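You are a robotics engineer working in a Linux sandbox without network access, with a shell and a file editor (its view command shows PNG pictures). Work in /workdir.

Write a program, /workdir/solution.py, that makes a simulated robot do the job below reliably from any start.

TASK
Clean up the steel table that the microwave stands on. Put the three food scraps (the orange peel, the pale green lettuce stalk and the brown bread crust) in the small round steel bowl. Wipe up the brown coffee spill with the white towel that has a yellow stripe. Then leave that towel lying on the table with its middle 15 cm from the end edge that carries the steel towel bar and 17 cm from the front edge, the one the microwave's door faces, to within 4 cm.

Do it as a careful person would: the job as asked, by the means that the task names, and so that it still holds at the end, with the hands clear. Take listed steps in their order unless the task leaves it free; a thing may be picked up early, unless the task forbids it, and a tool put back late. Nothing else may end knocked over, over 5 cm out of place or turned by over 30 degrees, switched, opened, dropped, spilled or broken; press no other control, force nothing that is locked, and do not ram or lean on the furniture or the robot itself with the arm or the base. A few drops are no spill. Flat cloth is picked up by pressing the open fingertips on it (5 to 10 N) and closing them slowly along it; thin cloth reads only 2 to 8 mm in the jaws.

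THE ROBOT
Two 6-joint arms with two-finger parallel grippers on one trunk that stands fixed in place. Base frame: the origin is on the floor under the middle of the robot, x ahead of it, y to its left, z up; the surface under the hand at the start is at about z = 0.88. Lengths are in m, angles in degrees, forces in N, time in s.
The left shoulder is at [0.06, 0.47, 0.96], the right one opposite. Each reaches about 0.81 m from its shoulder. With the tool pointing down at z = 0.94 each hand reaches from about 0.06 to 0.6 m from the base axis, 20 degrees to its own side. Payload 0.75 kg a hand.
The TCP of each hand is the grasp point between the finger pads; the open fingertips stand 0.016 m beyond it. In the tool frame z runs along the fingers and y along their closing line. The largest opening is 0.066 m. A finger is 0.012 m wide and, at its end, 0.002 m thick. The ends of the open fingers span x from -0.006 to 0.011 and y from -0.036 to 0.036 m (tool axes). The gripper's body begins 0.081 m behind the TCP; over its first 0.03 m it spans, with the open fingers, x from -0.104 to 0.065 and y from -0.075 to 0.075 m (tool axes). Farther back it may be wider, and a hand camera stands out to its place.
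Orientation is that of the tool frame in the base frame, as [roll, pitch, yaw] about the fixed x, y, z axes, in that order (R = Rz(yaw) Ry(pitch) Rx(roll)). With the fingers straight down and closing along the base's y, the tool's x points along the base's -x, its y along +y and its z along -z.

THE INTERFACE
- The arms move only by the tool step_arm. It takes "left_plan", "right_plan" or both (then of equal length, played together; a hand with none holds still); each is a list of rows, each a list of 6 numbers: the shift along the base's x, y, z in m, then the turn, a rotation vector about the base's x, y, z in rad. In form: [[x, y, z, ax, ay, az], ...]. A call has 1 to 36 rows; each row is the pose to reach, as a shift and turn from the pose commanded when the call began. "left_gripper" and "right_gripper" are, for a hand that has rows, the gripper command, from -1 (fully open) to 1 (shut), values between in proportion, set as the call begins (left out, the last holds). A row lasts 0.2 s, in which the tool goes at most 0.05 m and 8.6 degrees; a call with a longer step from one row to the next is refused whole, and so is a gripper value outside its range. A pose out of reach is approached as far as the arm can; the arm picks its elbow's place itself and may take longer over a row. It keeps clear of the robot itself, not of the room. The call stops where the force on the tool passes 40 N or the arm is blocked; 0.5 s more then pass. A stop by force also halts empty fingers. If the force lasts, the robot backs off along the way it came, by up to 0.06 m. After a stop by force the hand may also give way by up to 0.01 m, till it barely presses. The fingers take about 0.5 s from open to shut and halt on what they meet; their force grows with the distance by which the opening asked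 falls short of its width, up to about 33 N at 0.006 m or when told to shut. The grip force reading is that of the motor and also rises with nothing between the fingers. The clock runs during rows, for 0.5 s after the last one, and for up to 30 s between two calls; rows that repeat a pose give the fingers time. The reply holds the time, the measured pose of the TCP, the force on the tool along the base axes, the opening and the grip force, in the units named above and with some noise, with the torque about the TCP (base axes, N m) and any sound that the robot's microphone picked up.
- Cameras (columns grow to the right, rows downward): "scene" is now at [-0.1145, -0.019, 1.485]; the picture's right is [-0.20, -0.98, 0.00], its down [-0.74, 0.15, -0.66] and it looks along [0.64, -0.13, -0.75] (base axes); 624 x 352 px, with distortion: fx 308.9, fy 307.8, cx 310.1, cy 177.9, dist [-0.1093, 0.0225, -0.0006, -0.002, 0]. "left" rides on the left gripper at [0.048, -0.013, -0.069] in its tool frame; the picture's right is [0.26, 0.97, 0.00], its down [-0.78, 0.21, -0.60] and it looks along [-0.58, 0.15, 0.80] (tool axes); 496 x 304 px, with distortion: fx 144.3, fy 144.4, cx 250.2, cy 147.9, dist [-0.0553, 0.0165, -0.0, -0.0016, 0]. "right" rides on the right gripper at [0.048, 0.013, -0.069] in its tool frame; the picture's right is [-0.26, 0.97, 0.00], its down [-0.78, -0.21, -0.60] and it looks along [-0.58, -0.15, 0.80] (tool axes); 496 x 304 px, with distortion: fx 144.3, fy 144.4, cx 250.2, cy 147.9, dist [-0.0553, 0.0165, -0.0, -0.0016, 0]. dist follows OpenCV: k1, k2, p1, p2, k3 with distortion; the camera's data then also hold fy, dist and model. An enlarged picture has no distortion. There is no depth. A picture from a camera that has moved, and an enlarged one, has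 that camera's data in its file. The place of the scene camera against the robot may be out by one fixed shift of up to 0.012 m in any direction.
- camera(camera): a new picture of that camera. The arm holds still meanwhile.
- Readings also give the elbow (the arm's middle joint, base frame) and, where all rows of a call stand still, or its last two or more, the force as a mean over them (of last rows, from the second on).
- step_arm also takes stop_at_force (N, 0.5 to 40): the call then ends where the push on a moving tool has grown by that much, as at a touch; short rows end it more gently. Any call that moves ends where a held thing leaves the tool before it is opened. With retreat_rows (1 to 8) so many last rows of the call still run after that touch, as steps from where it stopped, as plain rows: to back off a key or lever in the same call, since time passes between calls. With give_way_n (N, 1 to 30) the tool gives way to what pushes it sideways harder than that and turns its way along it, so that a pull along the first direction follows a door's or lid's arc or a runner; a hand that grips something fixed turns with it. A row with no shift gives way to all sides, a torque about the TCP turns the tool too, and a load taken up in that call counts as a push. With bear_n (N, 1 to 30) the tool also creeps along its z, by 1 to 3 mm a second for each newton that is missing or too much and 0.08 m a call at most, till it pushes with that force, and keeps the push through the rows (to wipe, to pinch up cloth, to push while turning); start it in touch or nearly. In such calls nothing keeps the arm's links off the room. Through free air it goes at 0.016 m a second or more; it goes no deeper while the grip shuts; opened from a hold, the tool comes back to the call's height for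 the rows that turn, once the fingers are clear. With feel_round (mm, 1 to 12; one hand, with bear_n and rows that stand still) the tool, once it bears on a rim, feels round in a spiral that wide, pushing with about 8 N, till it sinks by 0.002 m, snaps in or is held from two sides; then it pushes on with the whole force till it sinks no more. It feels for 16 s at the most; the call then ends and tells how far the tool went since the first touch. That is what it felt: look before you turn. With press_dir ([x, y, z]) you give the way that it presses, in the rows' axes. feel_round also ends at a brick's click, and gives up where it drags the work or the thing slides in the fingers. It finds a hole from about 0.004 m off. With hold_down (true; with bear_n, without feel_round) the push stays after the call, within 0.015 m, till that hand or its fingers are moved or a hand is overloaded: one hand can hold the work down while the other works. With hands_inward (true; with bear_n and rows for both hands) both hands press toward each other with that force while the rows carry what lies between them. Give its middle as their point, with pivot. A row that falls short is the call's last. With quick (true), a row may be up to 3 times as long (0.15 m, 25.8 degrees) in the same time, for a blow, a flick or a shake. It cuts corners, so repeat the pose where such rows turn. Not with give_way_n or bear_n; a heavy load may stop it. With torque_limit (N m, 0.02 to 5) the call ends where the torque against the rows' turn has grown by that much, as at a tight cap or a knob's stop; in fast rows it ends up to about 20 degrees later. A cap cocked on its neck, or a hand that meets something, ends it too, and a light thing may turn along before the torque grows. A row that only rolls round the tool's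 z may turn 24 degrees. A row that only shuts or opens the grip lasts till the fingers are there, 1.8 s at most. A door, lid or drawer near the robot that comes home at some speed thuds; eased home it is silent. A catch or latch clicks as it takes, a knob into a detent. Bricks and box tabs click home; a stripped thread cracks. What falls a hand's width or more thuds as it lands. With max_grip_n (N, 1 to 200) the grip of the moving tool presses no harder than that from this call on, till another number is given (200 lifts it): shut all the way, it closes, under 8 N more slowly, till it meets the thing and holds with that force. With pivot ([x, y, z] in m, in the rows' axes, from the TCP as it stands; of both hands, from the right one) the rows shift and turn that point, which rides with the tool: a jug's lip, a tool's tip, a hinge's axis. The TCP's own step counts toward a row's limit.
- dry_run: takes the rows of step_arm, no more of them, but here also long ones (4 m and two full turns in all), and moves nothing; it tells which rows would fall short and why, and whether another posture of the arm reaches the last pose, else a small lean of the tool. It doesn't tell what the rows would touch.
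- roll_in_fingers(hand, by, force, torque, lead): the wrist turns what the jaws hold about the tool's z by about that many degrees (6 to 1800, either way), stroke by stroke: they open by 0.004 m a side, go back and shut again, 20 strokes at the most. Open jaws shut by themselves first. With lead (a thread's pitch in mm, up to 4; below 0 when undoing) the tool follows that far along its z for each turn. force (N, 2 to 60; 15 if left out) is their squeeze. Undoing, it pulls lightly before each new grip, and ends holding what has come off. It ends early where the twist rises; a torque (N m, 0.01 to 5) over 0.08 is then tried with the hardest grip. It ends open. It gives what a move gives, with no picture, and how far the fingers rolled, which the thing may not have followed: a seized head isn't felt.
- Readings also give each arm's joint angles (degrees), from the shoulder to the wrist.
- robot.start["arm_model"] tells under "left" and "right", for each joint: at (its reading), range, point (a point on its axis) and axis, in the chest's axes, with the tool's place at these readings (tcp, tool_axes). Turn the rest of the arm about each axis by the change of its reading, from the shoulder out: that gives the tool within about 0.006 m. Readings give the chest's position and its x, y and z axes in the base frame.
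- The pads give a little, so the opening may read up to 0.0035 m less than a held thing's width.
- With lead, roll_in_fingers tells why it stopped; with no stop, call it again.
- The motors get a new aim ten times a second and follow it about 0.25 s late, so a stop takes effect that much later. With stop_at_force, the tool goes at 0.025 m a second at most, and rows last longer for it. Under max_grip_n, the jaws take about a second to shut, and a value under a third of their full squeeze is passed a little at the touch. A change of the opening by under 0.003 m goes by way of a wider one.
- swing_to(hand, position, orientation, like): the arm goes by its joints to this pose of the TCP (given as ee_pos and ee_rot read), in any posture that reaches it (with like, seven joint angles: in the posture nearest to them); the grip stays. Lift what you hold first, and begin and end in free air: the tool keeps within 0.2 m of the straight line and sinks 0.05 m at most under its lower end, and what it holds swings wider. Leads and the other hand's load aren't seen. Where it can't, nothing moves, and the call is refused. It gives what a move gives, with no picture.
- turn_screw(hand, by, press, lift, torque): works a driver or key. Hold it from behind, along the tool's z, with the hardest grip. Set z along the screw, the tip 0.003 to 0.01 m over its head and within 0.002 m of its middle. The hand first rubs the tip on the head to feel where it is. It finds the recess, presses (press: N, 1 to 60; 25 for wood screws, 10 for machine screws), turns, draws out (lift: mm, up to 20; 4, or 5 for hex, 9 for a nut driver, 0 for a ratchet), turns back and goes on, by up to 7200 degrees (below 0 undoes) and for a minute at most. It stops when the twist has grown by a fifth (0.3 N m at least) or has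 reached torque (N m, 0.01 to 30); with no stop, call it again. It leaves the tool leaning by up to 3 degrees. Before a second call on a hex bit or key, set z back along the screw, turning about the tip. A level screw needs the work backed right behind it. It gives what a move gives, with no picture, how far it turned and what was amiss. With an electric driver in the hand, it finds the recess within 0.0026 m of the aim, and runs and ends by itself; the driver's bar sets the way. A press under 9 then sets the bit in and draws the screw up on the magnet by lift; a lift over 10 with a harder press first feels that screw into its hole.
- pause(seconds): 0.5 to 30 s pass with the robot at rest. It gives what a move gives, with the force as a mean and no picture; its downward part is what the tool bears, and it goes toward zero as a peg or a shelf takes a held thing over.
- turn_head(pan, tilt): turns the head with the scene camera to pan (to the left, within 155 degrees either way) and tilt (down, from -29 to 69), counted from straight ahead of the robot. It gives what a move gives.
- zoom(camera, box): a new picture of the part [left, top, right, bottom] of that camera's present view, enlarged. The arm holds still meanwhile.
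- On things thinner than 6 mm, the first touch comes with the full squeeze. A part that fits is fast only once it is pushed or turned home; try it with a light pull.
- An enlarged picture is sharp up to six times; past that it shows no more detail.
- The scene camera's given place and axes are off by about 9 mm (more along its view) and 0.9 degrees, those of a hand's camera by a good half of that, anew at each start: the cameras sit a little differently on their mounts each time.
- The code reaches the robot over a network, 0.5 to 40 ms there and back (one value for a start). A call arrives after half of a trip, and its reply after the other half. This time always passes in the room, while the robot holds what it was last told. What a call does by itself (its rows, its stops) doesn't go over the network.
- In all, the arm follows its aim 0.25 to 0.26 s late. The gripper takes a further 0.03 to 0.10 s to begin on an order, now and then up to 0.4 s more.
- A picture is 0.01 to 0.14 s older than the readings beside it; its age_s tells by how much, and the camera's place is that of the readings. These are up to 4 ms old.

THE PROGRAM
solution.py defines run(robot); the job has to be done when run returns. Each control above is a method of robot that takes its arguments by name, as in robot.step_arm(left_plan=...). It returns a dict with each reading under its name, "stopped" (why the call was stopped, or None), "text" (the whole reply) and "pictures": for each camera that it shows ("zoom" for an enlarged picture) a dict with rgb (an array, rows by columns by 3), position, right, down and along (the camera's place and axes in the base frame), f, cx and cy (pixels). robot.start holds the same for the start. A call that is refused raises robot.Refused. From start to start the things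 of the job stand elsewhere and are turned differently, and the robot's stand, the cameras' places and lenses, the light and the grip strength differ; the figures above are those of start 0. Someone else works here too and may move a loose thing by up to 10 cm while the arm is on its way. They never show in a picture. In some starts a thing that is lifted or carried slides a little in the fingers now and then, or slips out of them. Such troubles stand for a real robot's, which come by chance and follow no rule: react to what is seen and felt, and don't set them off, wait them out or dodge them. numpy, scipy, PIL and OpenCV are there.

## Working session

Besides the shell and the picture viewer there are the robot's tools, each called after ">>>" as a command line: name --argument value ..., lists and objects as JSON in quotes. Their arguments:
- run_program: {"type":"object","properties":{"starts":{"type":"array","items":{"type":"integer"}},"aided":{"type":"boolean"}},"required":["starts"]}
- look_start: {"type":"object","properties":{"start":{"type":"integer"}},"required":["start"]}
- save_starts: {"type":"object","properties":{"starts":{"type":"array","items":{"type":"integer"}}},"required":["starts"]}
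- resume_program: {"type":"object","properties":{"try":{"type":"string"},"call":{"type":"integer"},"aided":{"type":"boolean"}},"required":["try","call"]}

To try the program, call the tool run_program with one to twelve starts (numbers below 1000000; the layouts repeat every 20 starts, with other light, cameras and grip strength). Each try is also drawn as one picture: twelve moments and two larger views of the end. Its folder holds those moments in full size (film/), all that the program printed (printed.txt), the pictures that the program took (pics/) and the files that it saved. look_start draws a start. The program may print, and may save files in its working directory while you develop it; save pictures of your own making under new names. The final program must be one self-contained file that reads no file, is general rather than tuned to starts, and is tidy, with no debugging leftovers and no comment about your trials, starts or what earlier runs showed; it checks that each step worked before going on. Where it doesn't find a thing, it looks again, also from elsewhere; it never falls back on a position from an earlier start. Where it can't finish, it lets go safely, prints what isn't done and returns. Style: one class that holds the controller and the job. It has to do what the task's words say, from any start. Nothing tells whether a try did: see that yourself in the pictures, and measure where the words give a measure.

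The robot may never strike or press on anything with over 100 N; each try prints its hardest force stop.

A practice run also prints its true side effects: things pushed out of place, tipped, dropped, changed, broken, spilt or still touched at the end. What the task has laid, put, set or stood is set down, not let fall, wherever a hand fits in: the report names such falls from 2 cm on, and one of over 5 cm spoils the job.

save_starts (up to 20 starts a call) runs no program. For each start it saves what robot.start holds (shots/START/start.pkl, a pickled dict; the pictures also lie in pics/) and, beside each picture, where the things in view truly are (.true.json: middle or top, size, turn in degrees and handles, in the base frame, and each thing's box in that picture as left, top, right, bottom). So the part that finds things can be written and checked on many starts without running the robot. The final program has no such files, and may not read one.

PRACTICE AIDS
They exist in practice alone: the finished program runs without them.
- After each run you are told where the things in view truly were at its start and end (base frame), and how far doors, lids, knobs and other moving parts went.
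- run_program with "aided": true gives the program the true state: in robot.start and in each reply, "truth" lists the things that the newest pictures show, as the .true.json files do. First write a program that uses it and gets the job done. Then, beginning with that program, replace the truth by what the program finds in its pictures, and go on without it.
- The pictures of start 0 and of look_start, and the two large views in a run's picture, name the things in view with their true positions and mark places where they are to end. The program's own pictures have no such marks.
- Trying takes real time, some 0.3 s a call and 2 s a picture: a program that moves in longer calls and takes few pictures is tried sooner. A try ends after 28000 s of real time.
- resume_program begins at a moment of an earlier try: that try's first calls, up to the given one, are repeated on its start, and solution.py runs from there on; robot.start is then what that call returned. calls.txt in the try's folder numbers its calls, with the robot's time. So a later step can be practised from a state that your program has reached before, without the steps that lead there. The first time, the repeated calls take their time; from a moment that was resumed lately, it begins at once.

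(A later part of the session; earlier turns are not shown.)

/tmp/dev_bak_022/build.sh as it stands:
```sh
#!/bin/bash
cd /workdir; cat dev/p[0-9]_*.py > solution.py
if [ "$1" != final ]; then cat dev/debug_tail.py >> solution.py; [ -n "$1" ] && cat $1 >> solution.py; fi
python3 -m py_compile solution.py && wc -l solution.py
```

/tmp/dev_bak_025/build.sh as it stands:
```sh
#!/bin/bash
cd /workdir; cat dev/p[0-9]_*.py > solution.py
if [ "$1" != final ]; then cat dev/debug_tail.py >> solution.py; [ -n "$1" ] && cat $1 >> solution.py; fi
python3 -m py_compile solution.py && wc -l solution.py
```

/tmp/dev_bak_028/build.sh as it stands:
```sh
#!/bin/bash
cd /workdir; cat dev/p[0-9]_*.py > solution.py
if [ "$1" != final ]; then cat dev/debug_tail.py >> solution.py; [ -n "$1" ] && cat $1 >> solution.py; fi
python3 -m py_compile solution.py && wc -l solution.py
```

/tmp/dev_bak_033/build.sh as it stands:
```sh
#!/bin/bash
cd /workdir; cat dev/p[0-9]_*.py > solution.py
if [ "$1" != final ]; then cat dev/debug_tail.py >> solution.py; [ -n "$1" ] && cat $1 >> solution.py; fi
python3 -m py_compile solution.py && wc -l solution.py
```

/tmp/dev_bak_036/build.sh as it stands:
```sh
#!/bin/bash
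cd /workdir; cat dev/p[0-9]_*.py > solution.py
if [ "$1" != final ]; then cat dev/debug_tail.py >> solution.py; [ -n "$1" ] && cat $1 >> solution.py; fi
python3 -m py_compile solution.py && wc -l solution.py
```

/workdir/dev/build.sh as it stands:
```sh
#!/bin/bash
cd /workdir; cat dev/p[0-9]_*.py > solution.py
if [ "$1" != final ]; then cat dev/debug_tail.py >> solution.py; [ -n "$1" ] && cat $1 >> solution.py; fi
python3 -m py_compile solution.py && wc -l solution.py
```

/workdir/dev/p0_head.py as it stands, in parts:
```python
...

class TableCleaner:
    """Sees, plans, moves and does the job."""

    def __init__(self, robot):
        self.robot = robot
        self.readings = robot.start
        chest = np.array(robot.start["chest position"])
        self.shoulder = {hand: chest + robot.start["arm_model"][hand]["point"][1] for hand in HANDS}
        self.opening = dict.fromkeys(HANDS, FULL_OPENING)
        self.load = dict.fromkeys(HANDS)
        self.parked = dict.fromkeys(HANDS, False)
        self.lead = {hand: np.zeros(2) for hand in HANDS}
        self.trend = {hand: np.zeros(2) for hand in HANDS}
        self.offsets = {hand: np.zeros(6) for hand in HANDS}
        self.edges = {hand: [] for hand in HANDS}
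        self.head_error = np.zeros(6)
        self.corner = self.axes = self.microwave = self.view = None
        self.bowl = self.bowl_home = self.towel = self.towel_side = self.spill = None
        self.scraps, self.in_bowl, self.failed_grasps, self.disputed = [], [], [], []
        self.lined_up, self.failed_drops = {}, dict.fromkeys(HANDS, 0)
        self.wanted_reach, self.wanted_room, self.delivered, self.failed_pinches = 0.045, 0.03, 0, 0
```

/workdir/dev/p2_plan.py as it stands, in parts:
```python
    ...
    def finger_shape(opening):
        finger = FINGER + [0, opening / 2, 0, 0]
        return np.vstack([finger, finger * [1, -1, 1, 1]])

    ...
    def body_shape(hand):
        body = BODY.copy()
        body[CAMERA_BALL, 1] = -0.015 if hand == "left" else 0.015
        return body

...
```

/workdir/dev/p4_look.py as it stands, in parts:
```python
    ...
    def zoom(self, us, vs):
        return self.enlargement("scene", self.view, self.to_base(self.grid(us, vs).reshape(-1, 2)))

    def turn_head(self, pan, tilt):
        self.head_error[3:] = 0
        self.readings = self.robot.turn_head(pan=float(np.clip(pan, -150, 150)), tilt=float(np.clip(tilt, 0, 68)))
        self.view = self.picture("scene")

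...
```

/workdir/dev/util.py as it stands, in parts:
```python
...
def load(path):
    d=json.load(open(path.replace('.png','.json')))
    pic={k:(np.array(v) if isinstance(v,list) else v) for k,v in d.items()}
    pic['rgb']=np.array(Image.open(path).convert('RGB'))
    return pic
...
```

```bash
cd /workdir; cat dev/truth.py | head -60; python3 - <<'EOF'
import json,glob
for f in sorted(glob.glob('shots/*/pics/*scene*.true.json'))[:20]:
    d=json.load(open(f))
    L=d if isinstance(d,list) else d.get('things',d)
    for t in L:
        if 'button' in t['name'] or 'dial' in t['name']:
            print(f.split('/')[1],t)
    
EOF
```

```text
import json,numpy as np
def truth(s):
    T={}
    for c in ['scene','left','right']:
        for t in json.load(open(f'/workdir/shots/{s%20}/pics/000_{c}.true.json'))['things']:
            T[t['name']]=t
    tw=np.array(T['yellow-striped bar towel']['centre'][:2]); cs=np.array(T['yellow-striped bar towel']['corners'])[:,:2]
    d=cs[0]-cs[3]; a=np.radians(round(np.degrees(np.arctan2(d[1],d[0]))/45)*45)
    v=np.array([np.cos(a),np.sin(a)]); u=np.array([-v[1],v[0]])
    T['corner']=tw-0.113*u-0.12*v; T['u']=u; T['v']=v
    return T
if __name__=='__main__':
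    for s in range(20):
        T=truth(s); f=lambda n:((np.array(T[n]['centre'][:2])-T['corner'])@np.array([T['u'],T['v']]).T).round(3)
        print(s,T['corner'].round(3),T['v'].round(2),[ (n[:5],*f(n).tolist()) for n in ['orange peel','lettuce stalk','bread crust','soup bowl']])
0 {'name': 'microwave time dial', 'centre': [0.76, -0.177, 1.037], 'handles': [[0.758, -0.176, 1.037]], 'moves': 'turns', 'axis': [0.71, -0.71, 0.0], 'pivot': [0.768, -0.185, 1.037], 'now': 0.0, 'shut_open': [0.0, 330.0], 'box': [292, 52, 306, 67]}
0 {'name': 'microwave start button', 'centre': [0.75, -0.199, 0.929], 'handles': [[0.749, -0.198, 0.929]], 'moves': 'slides', 'axis': [0.71, -0.71, 0.0], 'now': -0.0, 'shut_open': [0.0, 0.002], 'box': [303, 87, 311, 94]}
1 {'name': 'microwave time dial', 'centre': [0.563, -0.138, 1.037], 'handles': [[0.56, -0.138, 1.037]], 'moves': 'turns', 'axis': [1.0, 0.0, 0.0], 'pivot': [0.574, -0.138, 1.037], 'now': 0.0, 'shut_open': [0.0, 330.0], 'box': [331, 91, 347, 108]}
10 {'name': 'microwave time dial', 'centre': [0.724, -0.142, 1.037], 'handles': [[0.723, -0.141, 1.037]], 'moves': 'turns', 'axis': [0.71, -0.71, 0.0], 'pivot': [0.732, -0.15, 1.037], 'now': 0.0, 'shut_open': [0.0, 330.0], 'box': [289, 78, 303, 92]}
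11 {'name': 'microwave time dial', 'centre': [0.563, 0.561, 1.037], 'handles': [[0.56, 0.561, 1.037]], 'moves': 'turns', 'axis': [1.0, 0.0, 0.0], 'pivot': [0.574, 0.561, 1.037], 'now': 0.0, 'shut_open': [0.0, 330.0], 'box': [385, 51, 400, 66]}
12 {'name': 'microwave time dial', 'centre': [0.613, -0.089, 1.037], 'handles': [[0.61, -0.089, 1.037]], 'moves': 'turns', 'axis': [1.0, 0.0, 0.0], 'pivot': [0.624, -0.089, 1.037], 'now': 0.0, 'shut_open': [0.0, 330.0], 'box': [349, 126, 364, 142]}
12 {'name': 'microwave start button', 'centre': [0.622, -0.111, 0.929], 'handles': [[0.62, -0.111, 0.929]], 'moves': 'slides', 'axis': [1.0, 0.0, 0.0], 'now': -0.0, 'shut_open': [0.0, 0.002], 'box': [355, 159, 365, 165]}
12 {'name': 'microwave stop button', 'centre': [0.622, -0.067, 0.929], 'handles': [[0.62, -0.067, 0.929]], 'moves': 'slides', 'axis': [1.0, 0.0, 0.0], 'now': -0.0, 'shut_open': [0.0, 0.002], 'box': [340, 158, 350, 164]}
13 {'name': 'microwave time dial', 'centre': [0.613, -0.089, 1.037], 'handles': [[0.61, -0.089, 1.037]], 'moves': 'turns', 'axis': [1.0, 0.0, 0.0], 'pivot': [0.624, -0.089, 1.037], 'now': 0.0, 'shut_open': [0.0, 330.0], 'box': [370, 67, 386, 85]}
13 {'name': 'microwave start button', 'centre': [0.622, -0.111, 0.929], 'handles': [[0.62, -0.111, 0.929]], 'moves': 'slides', 'axis': [1.0, 0.0, 0.0], 'now': -0.0, 'shut_open': [0.0, 0.002], 'box': [373, 103, 384, 109]}
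13 {'name': 'microwave stop button', 'centre': [0.622, -0.067, 0.929], 'handles': [[0.62, -0.067, 0.929]], 'moves': 'slides', 'axis': [1.0, 0.0, 0.0], 'now': -0.0, 'shut_open': [0.0, 0.002], 'box': [359, 101, 369, 108]}
14 {'name': 'microwave time dial', 'centre': [0.563, -0.038, 1.037], 'handles': [[0.56, -0.038, 1.037]], 'moves': 'turns', 'axis': [1.0, 0.0, 0.0], 'pivot': [0.574, -0.038, 1.037], 'now': 0.0, 'shut_open': [0.0, 330.0], 'box': [310, 50, 327, 66]}
14 {'name': 'microwave stop button', 'centre': [0.572, -0.016, 0.929], 'handles': [[0.57, -0.016, 0.929]], 'moves': 'slides', 'axis': [1.0, 0.0, 0.0], 'now': -0.0, 'shut_open': [0.0, 0.002]}
14 {'name': 'microwave start button', 'centre': [0.572, -0.06, 0.929], 'handles': [[0.57, -0.06, 0.929]], 'moves': 'slides', 'axis': [1.0, 0.0, 0.0], 'now': -0.0, 'shut_open': [0.0, 0.002], 'box': [319, 87, 330, 93]}
15 {'name': 'microwave time dial', 'centre': [0.724, -0.213, 1.037], 'handles': [[0.723, -0.211, 1.037]], 'moves': 'turns', 'axis': [0.71, -0.71, 0.0], 'pivot': [0.732, -0.221, 1.037], 'now': 0.0, 'shut_open': [0.0, 330.0], 'box': [268, 139, 280, 150]}
15 {'name': 'microwave start button', 'centre': [0.715, -0.235, 0.929], 'handles': [[0.714, -0.234, 0.929]], 'moves': 'slides', 'axis': [0.71, -0.71, 0.0], 'now': -0.0, 'shut_open': [0.0, 0.002]}
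16 {'name': 'microwave time dial', 'centre': [0.563, -0.138, 1.037], 'handles': [[0.56, -0.138, 1.037]], 'moves': 'turns', 'axis': [1.0, 0.0, 0.0], 'pivot': [0.574, -0.138, 1.037], 'now': 0.0, 'shut_open': [0.0, 330.0], 'box': [283, 101, 297, 115]}
16 {'name': 'microwave start button', 'centre': [0.572, -0.16, 0.929], 'handles': [[0.57, -0.16, 0.929]], 'moves': 'slides', 'axis': [1.0, 0.0, 0.0], 'now': -0.0, 'shut_open': [0.0, 0.002], 'box': [293, 129, 302, 135]}
16 {'name': 'microwave stop button', 'centre': [0.572, -0.116, 0.929], 'handles': [[0.57, -0.116, 0.929]], 'moves': 'slides', 'axis': [1.0, 0.0, 0.0], 'now': -0.0, 'shut_open': [0.0, 0.002], 'box': [280, 131, 289, 137]}
18 {'name': 'microwave time dial', 'centre': [0.563, -0.038, 1.037], 'handles': [[0.56, -0.038, 1.037]], 'moves': 'turns', 'axis': [1.0, 0.0, 0.0], 'pivot': [0.574, -0.038, 1.037], 'now': 0.0, 'shut_open': [0.0, 330.0], 'box': [276, 72, 291, 87]}
18 {'name': 'microwave start button', 'centre': [0.572, -0.06, 0.929], 'handles': [[0.57, -0.06, 0.929]], 'moves': 'slides', 'axis': [1.0, 0.0, 0.0], 'now': -0.0, 'shut_open': [0.0, 0.002], 'box': [288, 102, 297, 108]}
18 {'name': 'microwave stop button', 'centre': [0.572, -0.016, 0.929], 'handles': [[0.57, -0.016, 0.929]], 'moves': 'slides', 'axis': [1.0, 0.0, 0.0], 'now': -0.0, 'shut_open': [0.0, 0.002], 'box': [275, 104, 284, 109]}
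19 {'name': 'microwave time dial', 'centre': [0.563, -0.039, 1.037], 'handles': [[0.56, -0.039, 1.037]], 'moves': 'turns', 'axis': [1.0, 0.0, 0.0], 'pivot': [0.574, -0.039, 1.037], 'now': 0.0, 'shut_open': [0.0, 330.0], 'box': [280, 57, 294, 75]}
19 {'name': 'microwave stop button', 'centre': [0.572, -0.017, 0.929], 'handles': [[0.57, -0.017, 0.929]], 'moves': 'slides', 'axis': [1.0, 0.0, 0.0], 'now': -0.0, 'shut_open': [0.0, 0.002], 'box': [276, 95, 286, 101]}
19 {'name': 'microwave start button', 'centre': [0.572, -0.061, 0.929], 'handles': [[0.57, -0.061, 0.929]], 'moves': 'slides', 'axis': [1.0, 0.0, 0.0], 'now': -0.0, 'shut_open': [0.0, 0.002], 'box': [291, 94, 301, 99]}
2 {'name': 'microwave time dial', 'centre': [0.563, -0.139, 1.037], 'handles': [[0.56, -0.139, 1.037]], 'moves': 'turns', 'axis': [1.0, 0.0, 0.0], 'pivot': [0.574, -0.139, 1.037], 'now': 0.0, 'shut_open': [0.0, 330.0], 'box': [371, 58, 388, 76]}
2 {'name': 'microwave start button', 'centre': [0.572, -0.161, 0.929], 'handles': [[0.57, -0.161, 0.929]], 'moves': 'slides', 'axis': [1.0, 0.0, 0.0], 'now': -0.0, 'shut_open': [0.0, 0.002], 'box': [374, 93, 385, 99]}
2 {'name': 'microwave stop button', 'centre': [0.572, -0.117, 0.929], 'handles': [[0.57, -0.117, 0.929]], 'moves': 'slides', 'axis': [1.0, 0.0, 0.0], 'now': -0.0, 'shut_open': [0.0, 0.002], 'box': [360, 93, 370, 98]}
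3 {'name': 'microwave time dial', 'centre': [0.724, -0.284, 1.037], 'handles': [[0.723, -0.282, 1.037]], 'moves': 'turns', 'axis': [0.71, -0.71, 0.0], 'pivot': [0.732, -0.292, 1.037], 'now': 0.0, 'shut_open': [0.0, 330.0], 'box': [293, 47, 308, 62]}
3 {'name': 'microwave start button', 'centre': [0.715, -0.305, 0.929], 'handles': [[0.714, -0.304, 0.929]], 'moves': 'slides', 'axis': [0.71, -0.71, 0.0], 'now': -0.0, 'shut_open': [0.0, 0.002], 'box': [305, 84, 314, 91]}
4 {'name': 'microwave time dial', 'centre': [0.613, -0.088, 1.037], 'handles': [[0.61, -0.088, 1.037]], 'moves': 'turns', 'axis': [1.0, 0.0, 0.0], 'pivot': [0.624, -0.088, 1.037], 'now': 0.0, 'shut_open': [0.0, 330.0], 'box': [276, 72, 292, 88]}
4 {'name': 'microwave start button', 'centre': [0.622, -0.11, 0.929], 'handles': [[0.62, -0.11, 0.929]], 'moves': 'slides', 'axis': [1.0, 0.0, 0.0], 'now': -0.0, 'shut_open': [0.0, 0.002], 'box': [289, 106, 298, 112]}
4 {'name': 'microwave stop button', 'centre': [0.622, -0.066, 0.929], 'handles': [[0.62, -0.066, 0.929]], 'moves': 'slides', 'axis': [1.0, 0.0, 0.0], 'now': -0.0, 'shut_open': [0.0, 0.002], 'box': [274, 108, 284, 114]}
5 {'name': 'microwave time dial', 'centre': [0.724, -0.142, 1.037], 'handles': [[0.723, -0.141, 1.037]], 'moves': 'turns', 'axis': [0.71, -0.71, 0.0], 'pivot': [0.732, -0.15, 1.037], 'now': 0.0, 'shut_open': [0.0, 330.0], 'box': [301, 56, 317, 73]}
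6 {'name': 'microwave time dial', 'centre': [0.563, -0.038, 1.037], 'handles': [[0.56, -0.038, 1.037]], 'moves': 'turns', 'axis': [1.0, 0.0, 0.0], 'pivot': [0.574, -0.038, 1.037], 'now': 0.0, 'shut_open': [0.0, 330.0], 'box': [326, 81, 340, 95]}
6 {'name': 'microwave start button', 'centre': [0.572, -0.06, 0.929], 'handles': [[0.57, -0.06, 0.929]], 'moves': 'slides', 'axis': [1.0, 0.0, 0.0], 'now': -0.0, 'shut_open': [0.0, 0.002], 'box': [333, 113, 342, 117]}
6 {'name': 'microwave stop button', 'centre': [0.572, -0.016, 0.929], 'handles': [[0.57, -0.016, 0.929]], 'moves': 'slides', 'axis': [1.0, 0.0, 0.0], 'now': -0.0, 'shut_open': [0.0, 0.002], 'box': [320, 112, 329, 116]}
7 {'name': 'microwave time dial', 'centre': [0.724, -0.142, 1.037], 'handles': [[0.723, -0.141, 1.037]], 'moves': 'turns', 'axis': [0.71, -0.71, 0.0], 'pivot': [0.732, -0.15, 1.037], 'now': 0.0, 'shut_open': [0.0, 330.0], 'box': [414, 69, 430, 86]}
7 {'name': 'microwave start button', 'centre': [0.715, -0.164, 0.929], 'handles': [[0.714, -0.163, 0.929]], 'moves': 'slides', 'axis': [0.71, -0.71, 0.0], 'now': -0.0, 'shut_open': [0.0, 0.002], 'box': [415, 108, 425, 117]}
8 {'name': 'microwave time dial', 'centre': [0.563, -0.138, 1.037], 'handles': [[0.56, -0.138, 1.037]], 'moves': 'turns', 'axis': [1.0, 0.0, 0.0], 'pivot': [0.574, -0.138, 1.037], 'now': 0.0, 'shut_open': [0.0, 330.0], 'box': [362, 84, 378, 102]}
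8 {'name': 'microwave start button', 'centre': [0.572, -0.16, 0.929], 'handles': [[0.57, -0.16, 0.929]], 'moves': 'slides', 'axis': [1.0, 0.0, 0.0], 'now': -0.0, 'shut_open': [0.0, 0.002], 'box': [367, 121, 378, 126]}
8 {'name': 'microwave stop button', 'centre': [0.572, -0.116, 0.929], 'handles': [[0.57, -0.116, 0.929]], 'moves': 'slides', 'axis': [1.0, 0.0, 0.0], 'now': -0.0, 'shut_open': [0.0, 0.002], 'box': [352, 120, 363, 126]}
9 {'name': 'microwave time dial', 'centre': [0.563, -0.139, 1.037], 'handles': [[0.56, -0.139, 1.037]], 'moves': 'turns', 'axis': [1.0, 0.0, 0.0], 'pivot': [0.574, -0.139, 1.037], 'now': 0.0, 'shut_open': [0.0, 330.0], 'box': [280, 65, 295, 81]}
9 {'name': 'microwave start button', 'centre': [0.572, -0.161, 0.929], 'handles': [[0.57, -0.161, 0.929]], 'moves': 'slides', 'axis': [1.0, 0.0, 0.0], 'now': -0.0, 'shut_open': [0.0, 0.002], 'box': [292, 98, 302, 104]}
9 {'name': 'microwave stop button', 'centre': [0.572, -0.117, 0.929], 'handles': [[0.57, -0.117, 0.929]], 'moves': 'slides', 'axis': [1.0, 0.0, 0.0], 'now': -0.0, 'shut_open': [0.0, 0.002], 'box': [278, 100, 289, 107]}
```

```bash
cd /workdir; python3 - <<'EOF'
from PIL import Image
ims=[Image.open(f'runs/037_start717/{n}.png') for n in ('c121_right','c124_right','c122_zoom','c125_zoom')]
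W=Image.new('RGB',(1500,930))
W.paste(ims[0].resize((744,456)),(0,0)); W.paste(ims[1].resize((744,456)),(750,0))
for i,im in enumerate(ims[2:]):
    im.thumbnail((744,456)); W.paste(im,(750*i,470))
W.save('/tmp/v.png')
EOF
```

```text
(no output)
```

View /tmp/v.png

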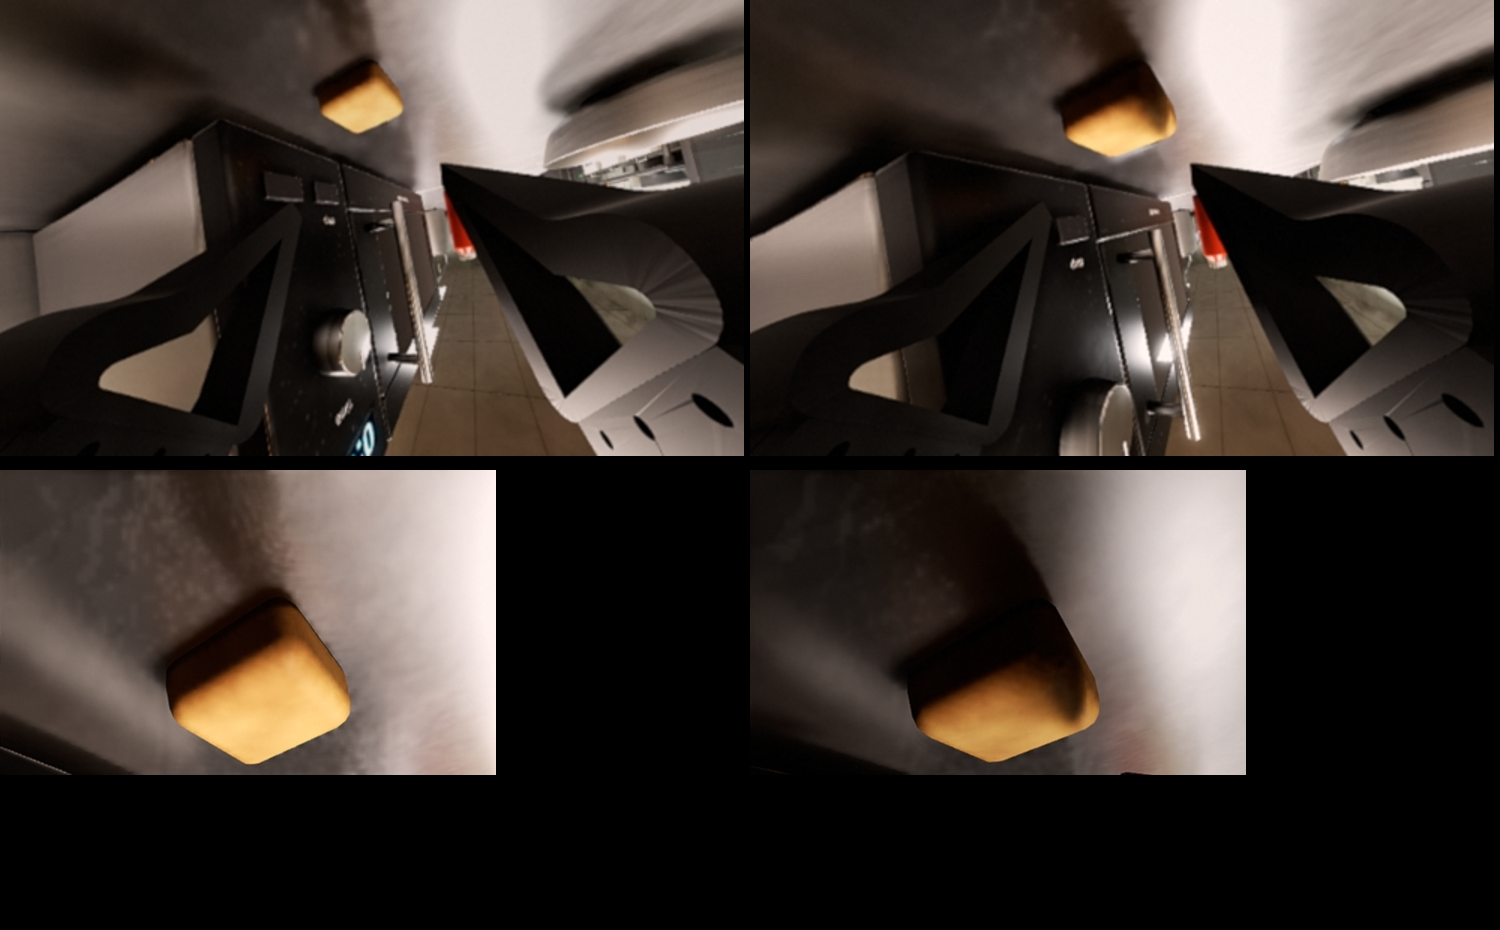

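```bash
cd /workdir; sed -n 125,135p runs/037_start717/calls.txt | cut -c1-200; cat > solution.py <<'EOF'
import numpy as np, cv2, json
def run(robot):
    print(robot.start['text'][:900])
    r=robot.camera(camera='right'); p=r['pictures']['right']; cv2.imwrite('a_right.png',p['rgb'][...,::-1])
    json.dump({a:(b.tolist() if isinstance(b,np.ndarray) else b) for a,b in p.items() if a!='rgb'},open('a_right.json','w'))
    print([(t['name'],t['centre'],t.get('box')) for t in r['truth']])
    r=robot.zoom(camera='right',box=[60,60,260,220]); cv2.imwrite('a_rz.png',r['pictures']['zoom']['rgb'][...,::-1])
    r=robot.zoom(camera='scene',box=[250,110,380,210]); cv2.imwrite('a_sz.png',r['pictures']['zoom']['rgb'][...,::-1])
    r=robot.camera(camera='left'); cv2.imwrite('a_left.png',r['pictures']['left']['rgb'][...,::-1])
EOF
```

```text
125 190.9 s zoom
126 192.5 s step_arm
127 194.0 s step_arm
128 195.6 s step_arm
129 196.7 s step_arm
130 197.8 s step_arm
131 198.9 s step_arm
132 200.1 s step_arm
133 201.2 s step_arm
134 202.3 s step_arm
135 203.4 s step_arm
```

>>> resume_program --try "037_start717" --call 129 --aided true

```text
start 717: the program ran to its end; ended at 197 s after 4 calls; force stops 0; side effects: microwave start is still touched; picture: runs/038_start717/film.png
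truly, at the start (base frame, m): orange peel middle [0.523, -0.049, 0.887], turned -171.0 degrees; soup bowl middle [0.701, 0.106, 0.906], turned 138.0 degrees; lettuce stalk middle [0.528, -0.137, 0.888], turned 31.0 degrees; bread crust middle [0.721, -0.148, 0.889], turned -41.0 degrees; yellow-striped bar towel middle [0.425, -0.208, 0.884], its own corners [[0.415, -0.094, 0.881], [0.409, -0.098, 0.883], [0.414, -0.102, 0.884], [0.42, -0.104, 0.885]], 26% lying open; microwave time dial middle [0.76, -0.178, 1.037], turned to 0.0 degrees (shut 0.0, open 330.0)
truly, at the end (base frame, m): orange peel middle [0.665, 0.092, 0.9], turned 114.0 degrees; soup bowl middle [0.692, 0.101, 0.906], turned 124.0 degrees; lettuce stalk middle [0.691, 0.116, 0.903], turned 143.0 degrees; bread crust middle [0.721, -0.148, 0.889], turned -41.0 degrees; yellow-striped bar towel middle [0.425, -0.208, 0.884], its own corners [[0.415, -0.094, 0.881], [0.409, -0.098, 0.883], [0.414, -0.102, 0.884], [0.42, -0.104, 0.885]], 26% lying open; microwave start button middle [0.751, -0.2, 0.929], slid to 0.0007 (shut 0.0, open 0.002); microwave stop button middle [0.781, -0.168, 0.929], slid to -0.0 (shut 0.0, open 0.002); microwave time dial middle [0.76, -0.178, 1.037], turned to 0.0 degrees (shut 0.0, open 330.0); microwave door middle [0.951, -0.023, 1.031], turned to 0.0 degrees (shut 0.0, open 100.0); microwave turntable middle [1.072, -0.156, 0.928], turned to 47.3 degrees (shut 0.0, open 90.0)
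truly, parts that move: microwave time dial turns from 0 (shut) to 330 (open) degrees: 0 at the start, 0 to 0 on the way, 0 at the end; microwave start button slides from 0 (shut) to 2 (open) mm: -0 at the start, -0 to 0.7 on the way, 0.7 at the end; microwave stop button slides from 0 (shut) to 2 (open) mm: -0 at the start, -0 to -0 on the way, -0 at the end; microwave door turns from 0 (shut) to 100 (open) degrees: 0 at the start, 0 to 0 on the way, 0 at the end; microwave turntable turns from 0 (shut) to 90 (open) degrees: 0 at the start, 0 to 47.3 on the way, 47.3 at the end
t: 196.7
left_ee_pos: [0.1422, 0.708, 1.1648]
left_ee_rot: [177.3, 1.8, -114.2]
left_contact_force: [2.0, 3.4, 1.1]
left_mean force: [2.17, 3.13, 1.89]
left_ft_torque: [-0.1, 0.08, 0.04]
left_grip_width: 0.0345
left_grip_force: 0.0
left_joint angles: [-68.9, -18.3, 0.0, 88.7, -2.7, 107.7, -3.9]
left_elbow: [0.0459, 0.4351, 1.2638]
right_ee_pos: [0.7242, -0.1624, 0.9005]
right_ee_rot: [179.2, 50.6, -148.4]
right_contact_force: [5.2, 2.7, 7.1]
right_mean force: [4.75, 2.43, 6.58]
right_ft_torque: [-0.31, 0.27, 0.05]
right_grip_width: 0.0658
right_grip_force: 0.0
right_joint angles: [22.8, 56.6, 0.0, 42.5, 14.6, 31.5, -18.3]
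right_elbow: [0.321, -0.3601, 1.0751]
right joints allow a turn about the tool's z of: [190.0, -150.0]
chest position: [-0.0001, 0.0001, 0.9601]
chest axes: [[1.0, 0.0, 0.0001], [0.0, 1.0, 0.0], [-0.0001, 0.0, 1.0]]
head pan, tilt: [-11.6, 35.8]
[('orange peel', [0.665, 0.092, 0.9], None), ('soup bowl', [0.692, 0.101, 0.906], None), ('lettuce stalk', [0.691, 0.116, 0.903], None), ('bread crust', [0.721, -0.148, 0.889], None), ('yellow-striped bar towel', [0.425, -0.208, 0.884], None), ('microwave start button', [0.751, -0.2, 0.929], None), ('microwave stop button', [0.781, -0.168, 0.929], None), ('microwave time dial', [0.76, -0.178, 1.037], None), ('microwave door', [0.951, -0.023, 1.031], None), ('microwave turntable', [1.072, -0.156, 0.928], None)]
```

```bash
cd /workdir; dev/build.sh; ls runs/038_start717 runs/038_start717/film; python3 - <<'EOF'
from PIL import Image
ims=[Image.open(f'runs/038_start717/{n}.png') for n in ('a_right','a_rz','a_sz')]
W=Image.new('RGB',(1500,1100))
W.paste(ims[0].resize((744,456)),(0,0))
im=ims[1]; W.paste(im.resize((744,int(744*im.height/im.width))),(750,0))
im=ims[2]; W.paste(im.resize((800,int(800*im.height/im.width))),(0,470))
W.save('/tmp/v.png')
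EOF
```

```text
1553 solution.py
runs/038_start717:
a_left.png
a_right.json
a_right.png
a_rz.png
a_sz.png
calls.txt
film
film.png
pics
printed.txt
solution.py

runs/038_start717/film:
00_0s.png
01_13s.png
02_34s.png
03_45s.png
04_56s.png
05_68s.png
06_93s.png
07_107s.png
08_127s.png
09_145s.png
10_179s.png
11_197s.png
```

View /tmp/v.png

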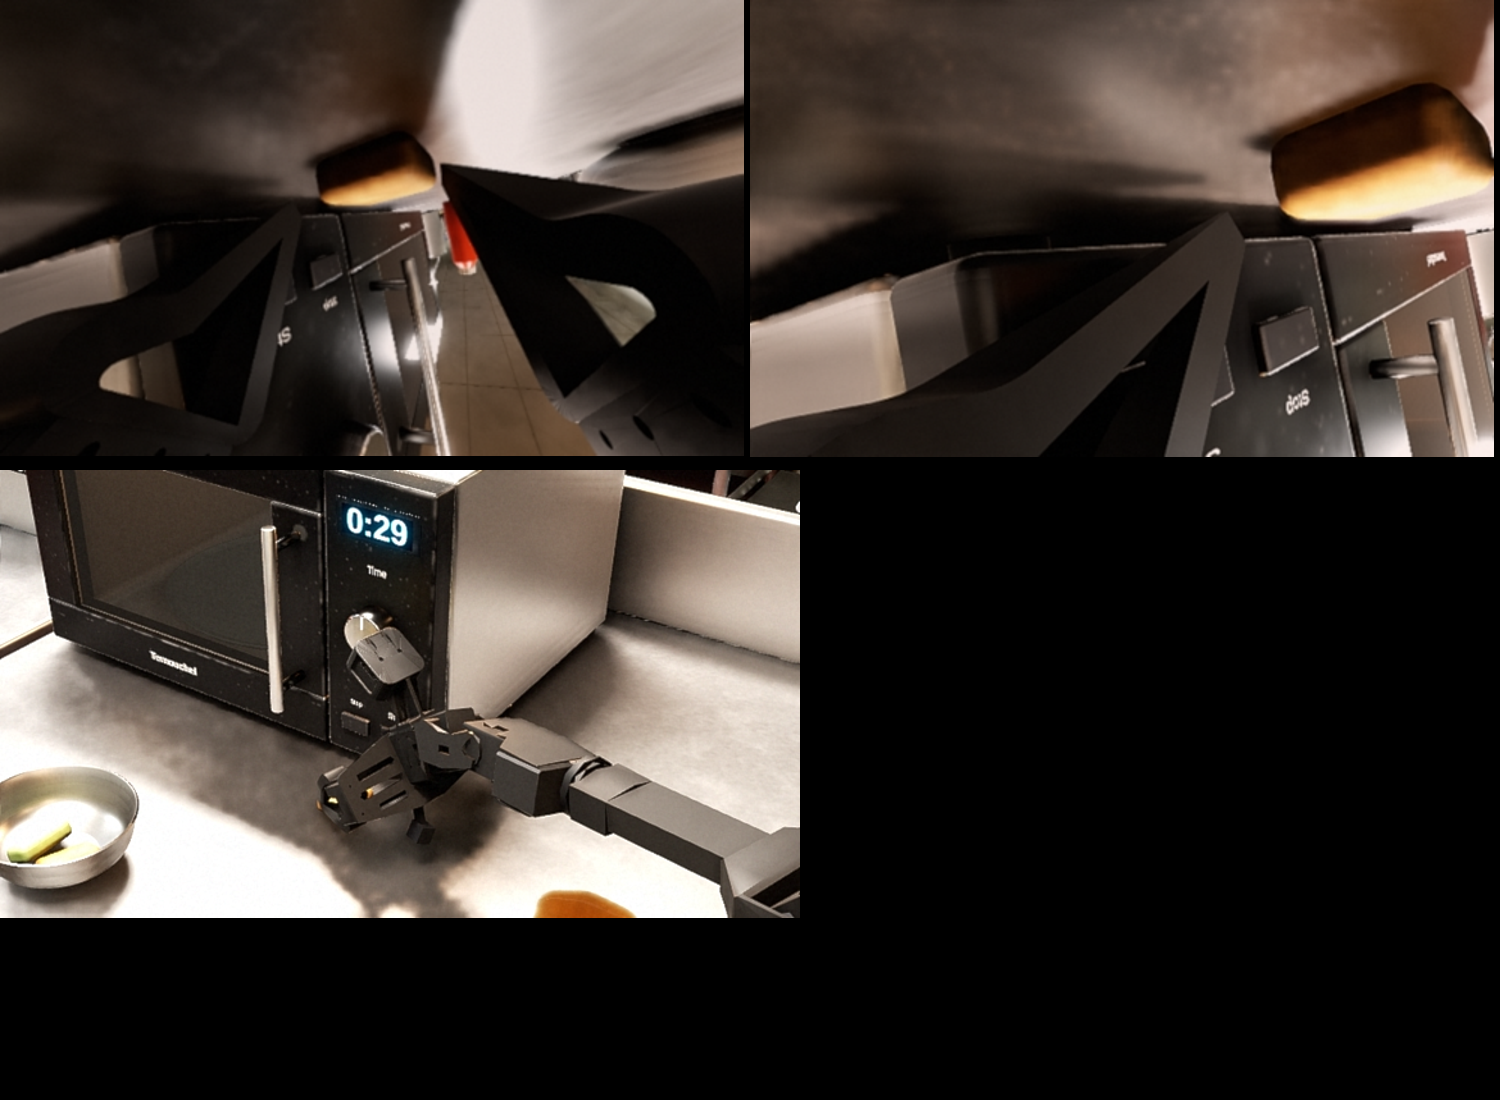

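```bash
cd /workdir; cat > solution.py <<'EOF'
import numpy as np, cv2, json
from scipy.spatial.transform import Rotation as R
def save(r,k,name,hand):
    p=r['pictures'][k]; cv2.imwrite(name+'.png',p['rgb'][...,::-1])
    d={a:(b.tolist() if isinstance(b,np.ndarray) else b) for a,b in p.items() if a!='rgb'}
    json.dump(d,open(name+'.json','w'))
def run(robot):
    r=robot.start
    def go(pos,rot):
        nonlocal r
        for _ in range(2):
            d=np.array(pos)-r['right_ee_pos']; w=(rot*R.from_euler('xyz',r['right_ee_rot'],degrees=True).inv()).as_rotvec()
            n=int(max(np.linalg.norm(d)/0.03,np.linalg.norm(w)/0.1,2))+1
            r=robot.step_arm(right_plan=[list(np.r_[d,w]*(i+1)/n) for i in range(n)])
        print(r['right_ee_pos'],r['right_ee_rot'],r['stopped'])
    r=robot.step_arm(left_plan=[[0,0.03*i,0,0,0,0] for i in range(1,12)])
    cam=np.array(robot.start['pictures']['scene']['position'])
    pos=np.array([0.22,-0.14,1.2])
    d=pos-cam; d/=np.linalg.norm(d)
    r2=robot.turn_head(pan=float(np.degrees(np.arctan2(d[1],d[0]))),tilt=float(-np.degrees(np.arcsin(d[2]))))
    # fingers point to the left (+y), view along tool x, then along tool y
    z=np.cross([0,0,1],d); z/=np.linalg.norm(z)
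    for name,x in (('vx',d),('vy',np.cross(z,d))):
        rot=R.from_matrix(np.column_stack([x,np.cross(z,x),z]))
        try:
            r=robot.swing_to(hand='right',position=list(pos),orientation=list(rot.as_euler('xyz',degrees=True)))
        except robot.Refused as e:
            print('refused',e); continue
        go(pos,rot)
        json.dump({k:r[k] for k in ('right_ee_pos','right_ee_rot')},open(name+'_pose.json','w'))
        q=robot.camera(camera='scene'); save(q,'scene',name+'_s','right')
        q=robot.zoom(camera='scene',box=[260,86,470,266]); save(q,'zoom',name,'right')
EOF
```

```text
(no output)
```

>>> resume_program --try "037_start717" --call 0 --aided true

```text
refused: call: 1 to 277 in that try
```

>>> resume_program --try "037_start717" --call 1 --aided true

```text
start 717: the program crashed; ended at 10 s after 1 calls; force stops 0; side effects: none; picture: runs/039_start717/film.png
truly, at the start (base frame, m): orange peel middle [0.523, -0.049, 0.887], turned -171.0 degrees; soup bowl middle [0.701, 0.106, 0.906], turned 138.0 degrees; lettuce stalk middle [0.528, -0.137, 0.888], turned 31.0 degrees; bread crust middle [0.721, -0.148, 0.889], turned -41.0 degrees; yellow-striped bar towel middle [0.425, -0.208, 0.884], its own corners [[0.415, -0.094, 0.881], [0.409, -0.098, 0.883], [0.414, -0.102, 0.884], [0.42, -0.104, 0.885]], 26% lying open; microwave time dial middle [0.76, -0.178, 1.037], turned to 0.0 degrees (shut 0.0, open 330.0)
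truly, at the end (base frame, m): orange peel middle [0.523, -0.049, 0.887], turned -171.0 degrees; soup bowl middle [0.701, 0.106, 0.906], turned 138.0 degrees; lettuce stalk middle [0.528, -0.137, 0.888], turned 31.0 degrees; bread crust middle [0.721, -0.148, 0.889], turned -41.0 degrees; yellow-striped bar towel middle [0.425, -0.208, 0.884], its own corners [[0.415, -0.094, 0.881], [0.409, -0.098, 0.883], [0.414, -0.102, 0.884], [0.42, -0.104, 0.885]], 26% lying open; microwave time dial middle [0.76, -0.178, 1.037], turned to 0.0 degrees (shut 0.0, open 330.0)
truly, parts that move: microwave time dial turns from 0 (shut) to 330 (open) degrees: 0 at the start, 0 to 0 on the way, 0 at the end
Traceback (most recent call last):
  File "solution.py", line 17, in run
    cam=np.array(robot.start['pictures']['scene']['position'])
                 ~~~~~~~~~~~~~~~~~~~~~~~^^^^^^^^^
KeyError: 'scene'
```

```bash
cd /workdir; sed -i "s/    r=robot.step_arm(left_plan=.*//; s/robot.start\['pictures'\]\['scene'\]\['position'\]/robot.camera(camera='scene')['pictures']['scene']['position']/; s/box=\[260,86,470,266\]/box=[200,86,420,266]/" solution.py
```

```text
(no output)
```

>>> resume_program --try "037_start717" --call 1 --aided true

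```text
start 717: the program ran to its end; ended at 19 s after 12 calls; force stops 0; side effects: none; picture: runs/040_start717/film.png
truly, at the start (base frame, m): orange peel middle [0.523, -0.049, 0.887], turned -171.0 degrees; soup bowl middle [0.701, 0.106, 0.906], turned 138.0 degrees; lettuce stalk middle [0.528, -0.137, 0.888], turned 31.0 degrees; bread crust middle [0.721, -0.148, 0.889], turned -41.0 degrees; yellow-striped bar towel middle [0.425, -0.208, 0.884], its own corners [[0.415, -0.094, 0.881], [0.409, -0.098, 0.883], [0.414, -0.102, 0.884], [0.42, -0.104, 0.885]], 26% lying open; microwave time dial middle [0.76, -0.178, 1.037], turned to 0.0 degrees (shut 0.0, open 330.0)
truly, at the end (base frame, m): orange peel middle [0.523, -0.049, 0.887], turned -171.0 degrees; soup bowl middle [0.701, 0.106, 0.906], turned 138.0 degrees; lettuce stalk middle [0.528, -0.137, 0.888], turned 31.0 degrees; bread crust middle [0.721, -0.148, 0.889], turned -41.0 degrees; yellow-striped bar towel middle [0.425, -0.208, 0.884], its own corners [[0.415, -0.094, 0.881], [0.409, -0.098, 0.883], [0.414, -0.102, 0.884], [0.42, -0.104, 0.885]], 26% lying open; microwave table top [0.833, -0.182, 0.88], turned -135.0 degrees
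truly, parts that move: microwave time dial turns from 0 (shut) to 330 (open) degrees: 0 at the start, 0 to 0 on the way, 0 at the end
[0.2183, -0.1393, 1.199] [-90.1, 38.1, -23.4] None
[0.2201, -0.1402, 1.1973] [90.8, 52.0, 157.0] None
```

```bash
cd /workdir; dev/build.sh; cat > dev/fing.py <<'EOF'
import sys,json,numpy as np,cv2
sys.path.insert(0,'.')
from scipy.spatial.transform import Rotation as R
import importlib.util
src=''.join(open(f).read() for f in sorted(__import__('glob').glob('dev/p[0-9]_*.py'))); G={}; exec(src,G)
out=[]
for n in ('vx','vy'):
    im=cv2.imread(f'runs/040_start717/{n}.png'); c=json.load(open(f'runs/040_start717/{n}.json')); p=json.load(open(f'runs/040_start717/{n}_pose.json'))
    S=1000/im.shape[1]; im=cv2.resize(im,None,fx=S,fy=S,interpolation=cv2.INTER_CUBIC)
    im=np.uint8(255*(im/255)**0.55)
    M=R.from_euler('xyz',p['right_ee_rot'],degrees=True).as_matrix(); t=np.array(p['right_ee_pos'])+M@np.array(eval(sys.argv[1]) if len(sys.argv)>1 else [0,0,0])
    def pr(q):
        d=t+M@np.array(q)-c['position']; z=d@c['along']
        return (int(S*(c['cx']+.5+c['f']*(d@c['right'])/z)),int(S*(c['cy']+.5+c['f']*(d@c['down'])/z))),S*c['f']/z
    T=G['TableCleaner']
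    for b in np.vstack([T.finger_shape(0.066),T.body_shape('right')]):
        q,k=pr(b[:3]); cv2.circle(im,q,int(k*b[3]),(0,255,0),1)
    for z in np.arange(-0.12,0.021,0.02):
        for w in np.arange(-0.08,0.081,0.02):
            q,_=pr([0,w,z] if n=='vx' else [w,0.04*np.sign((np.array(c['position'])-t)@M[:,1]),z]); cv2.circle(im,q,2,(0,0,255),-1)
            if abs(z)<1e-6: cv2.putText(im,f'{w*1000:.0f}',q,0,0.4,(0,0,255))
    out.append(im)
cv2.imwrite('/tmp/v.png',np.hstack(out))
EOF
python3 dev/fing.py
```

```text
1553 solution.py
```

View /tmp/v.png

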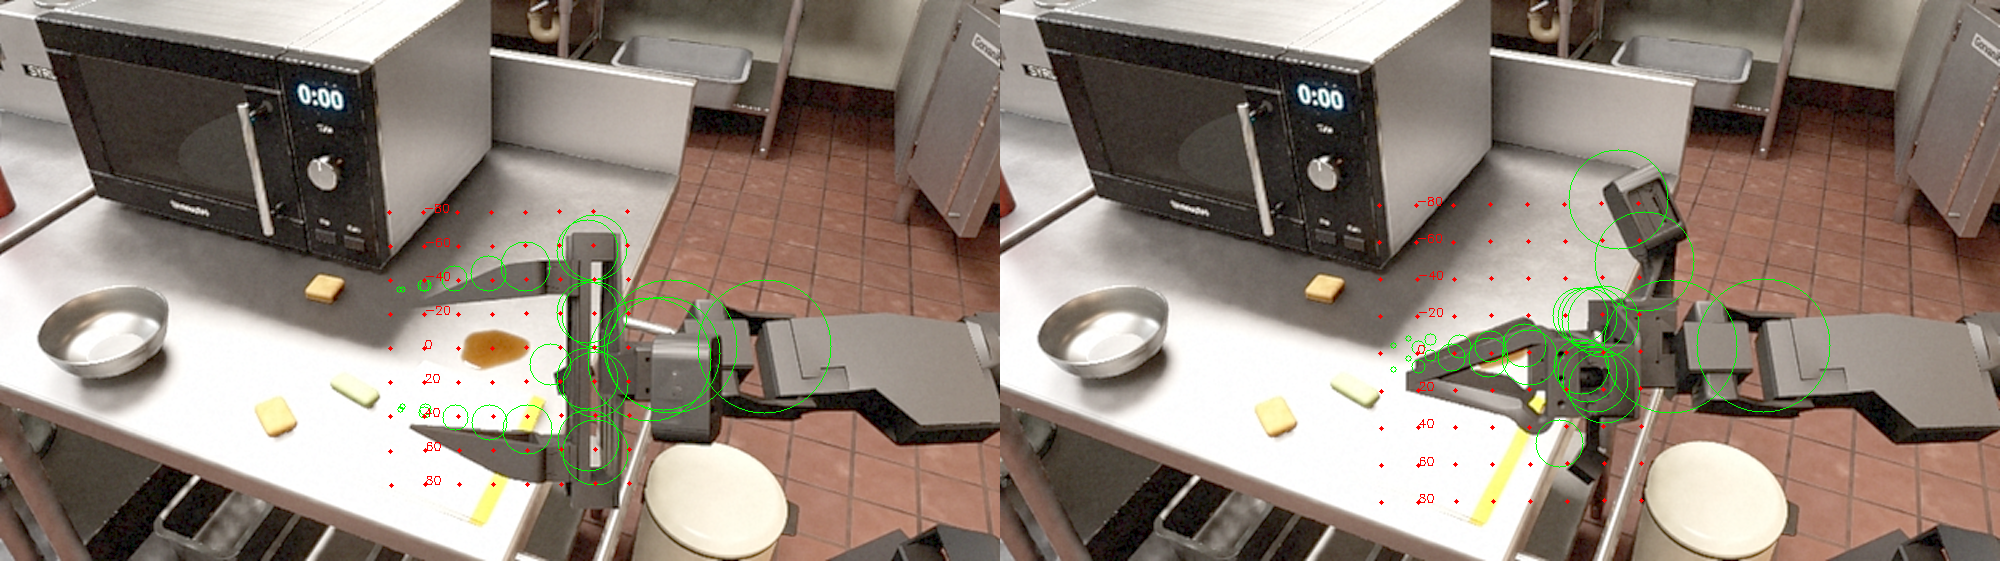

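```bash
cd /workdir; sed -i 's/S=1000\/im.shape\[1\]/S=2400\/im.shape[1]/; s/    out.append(im)/    out.append(im[330:1300,880:1880])/' dev/fing.py; python3 dev/fing.py "[0.015,0.010,-0.008]"
```

```text
(no output)
```

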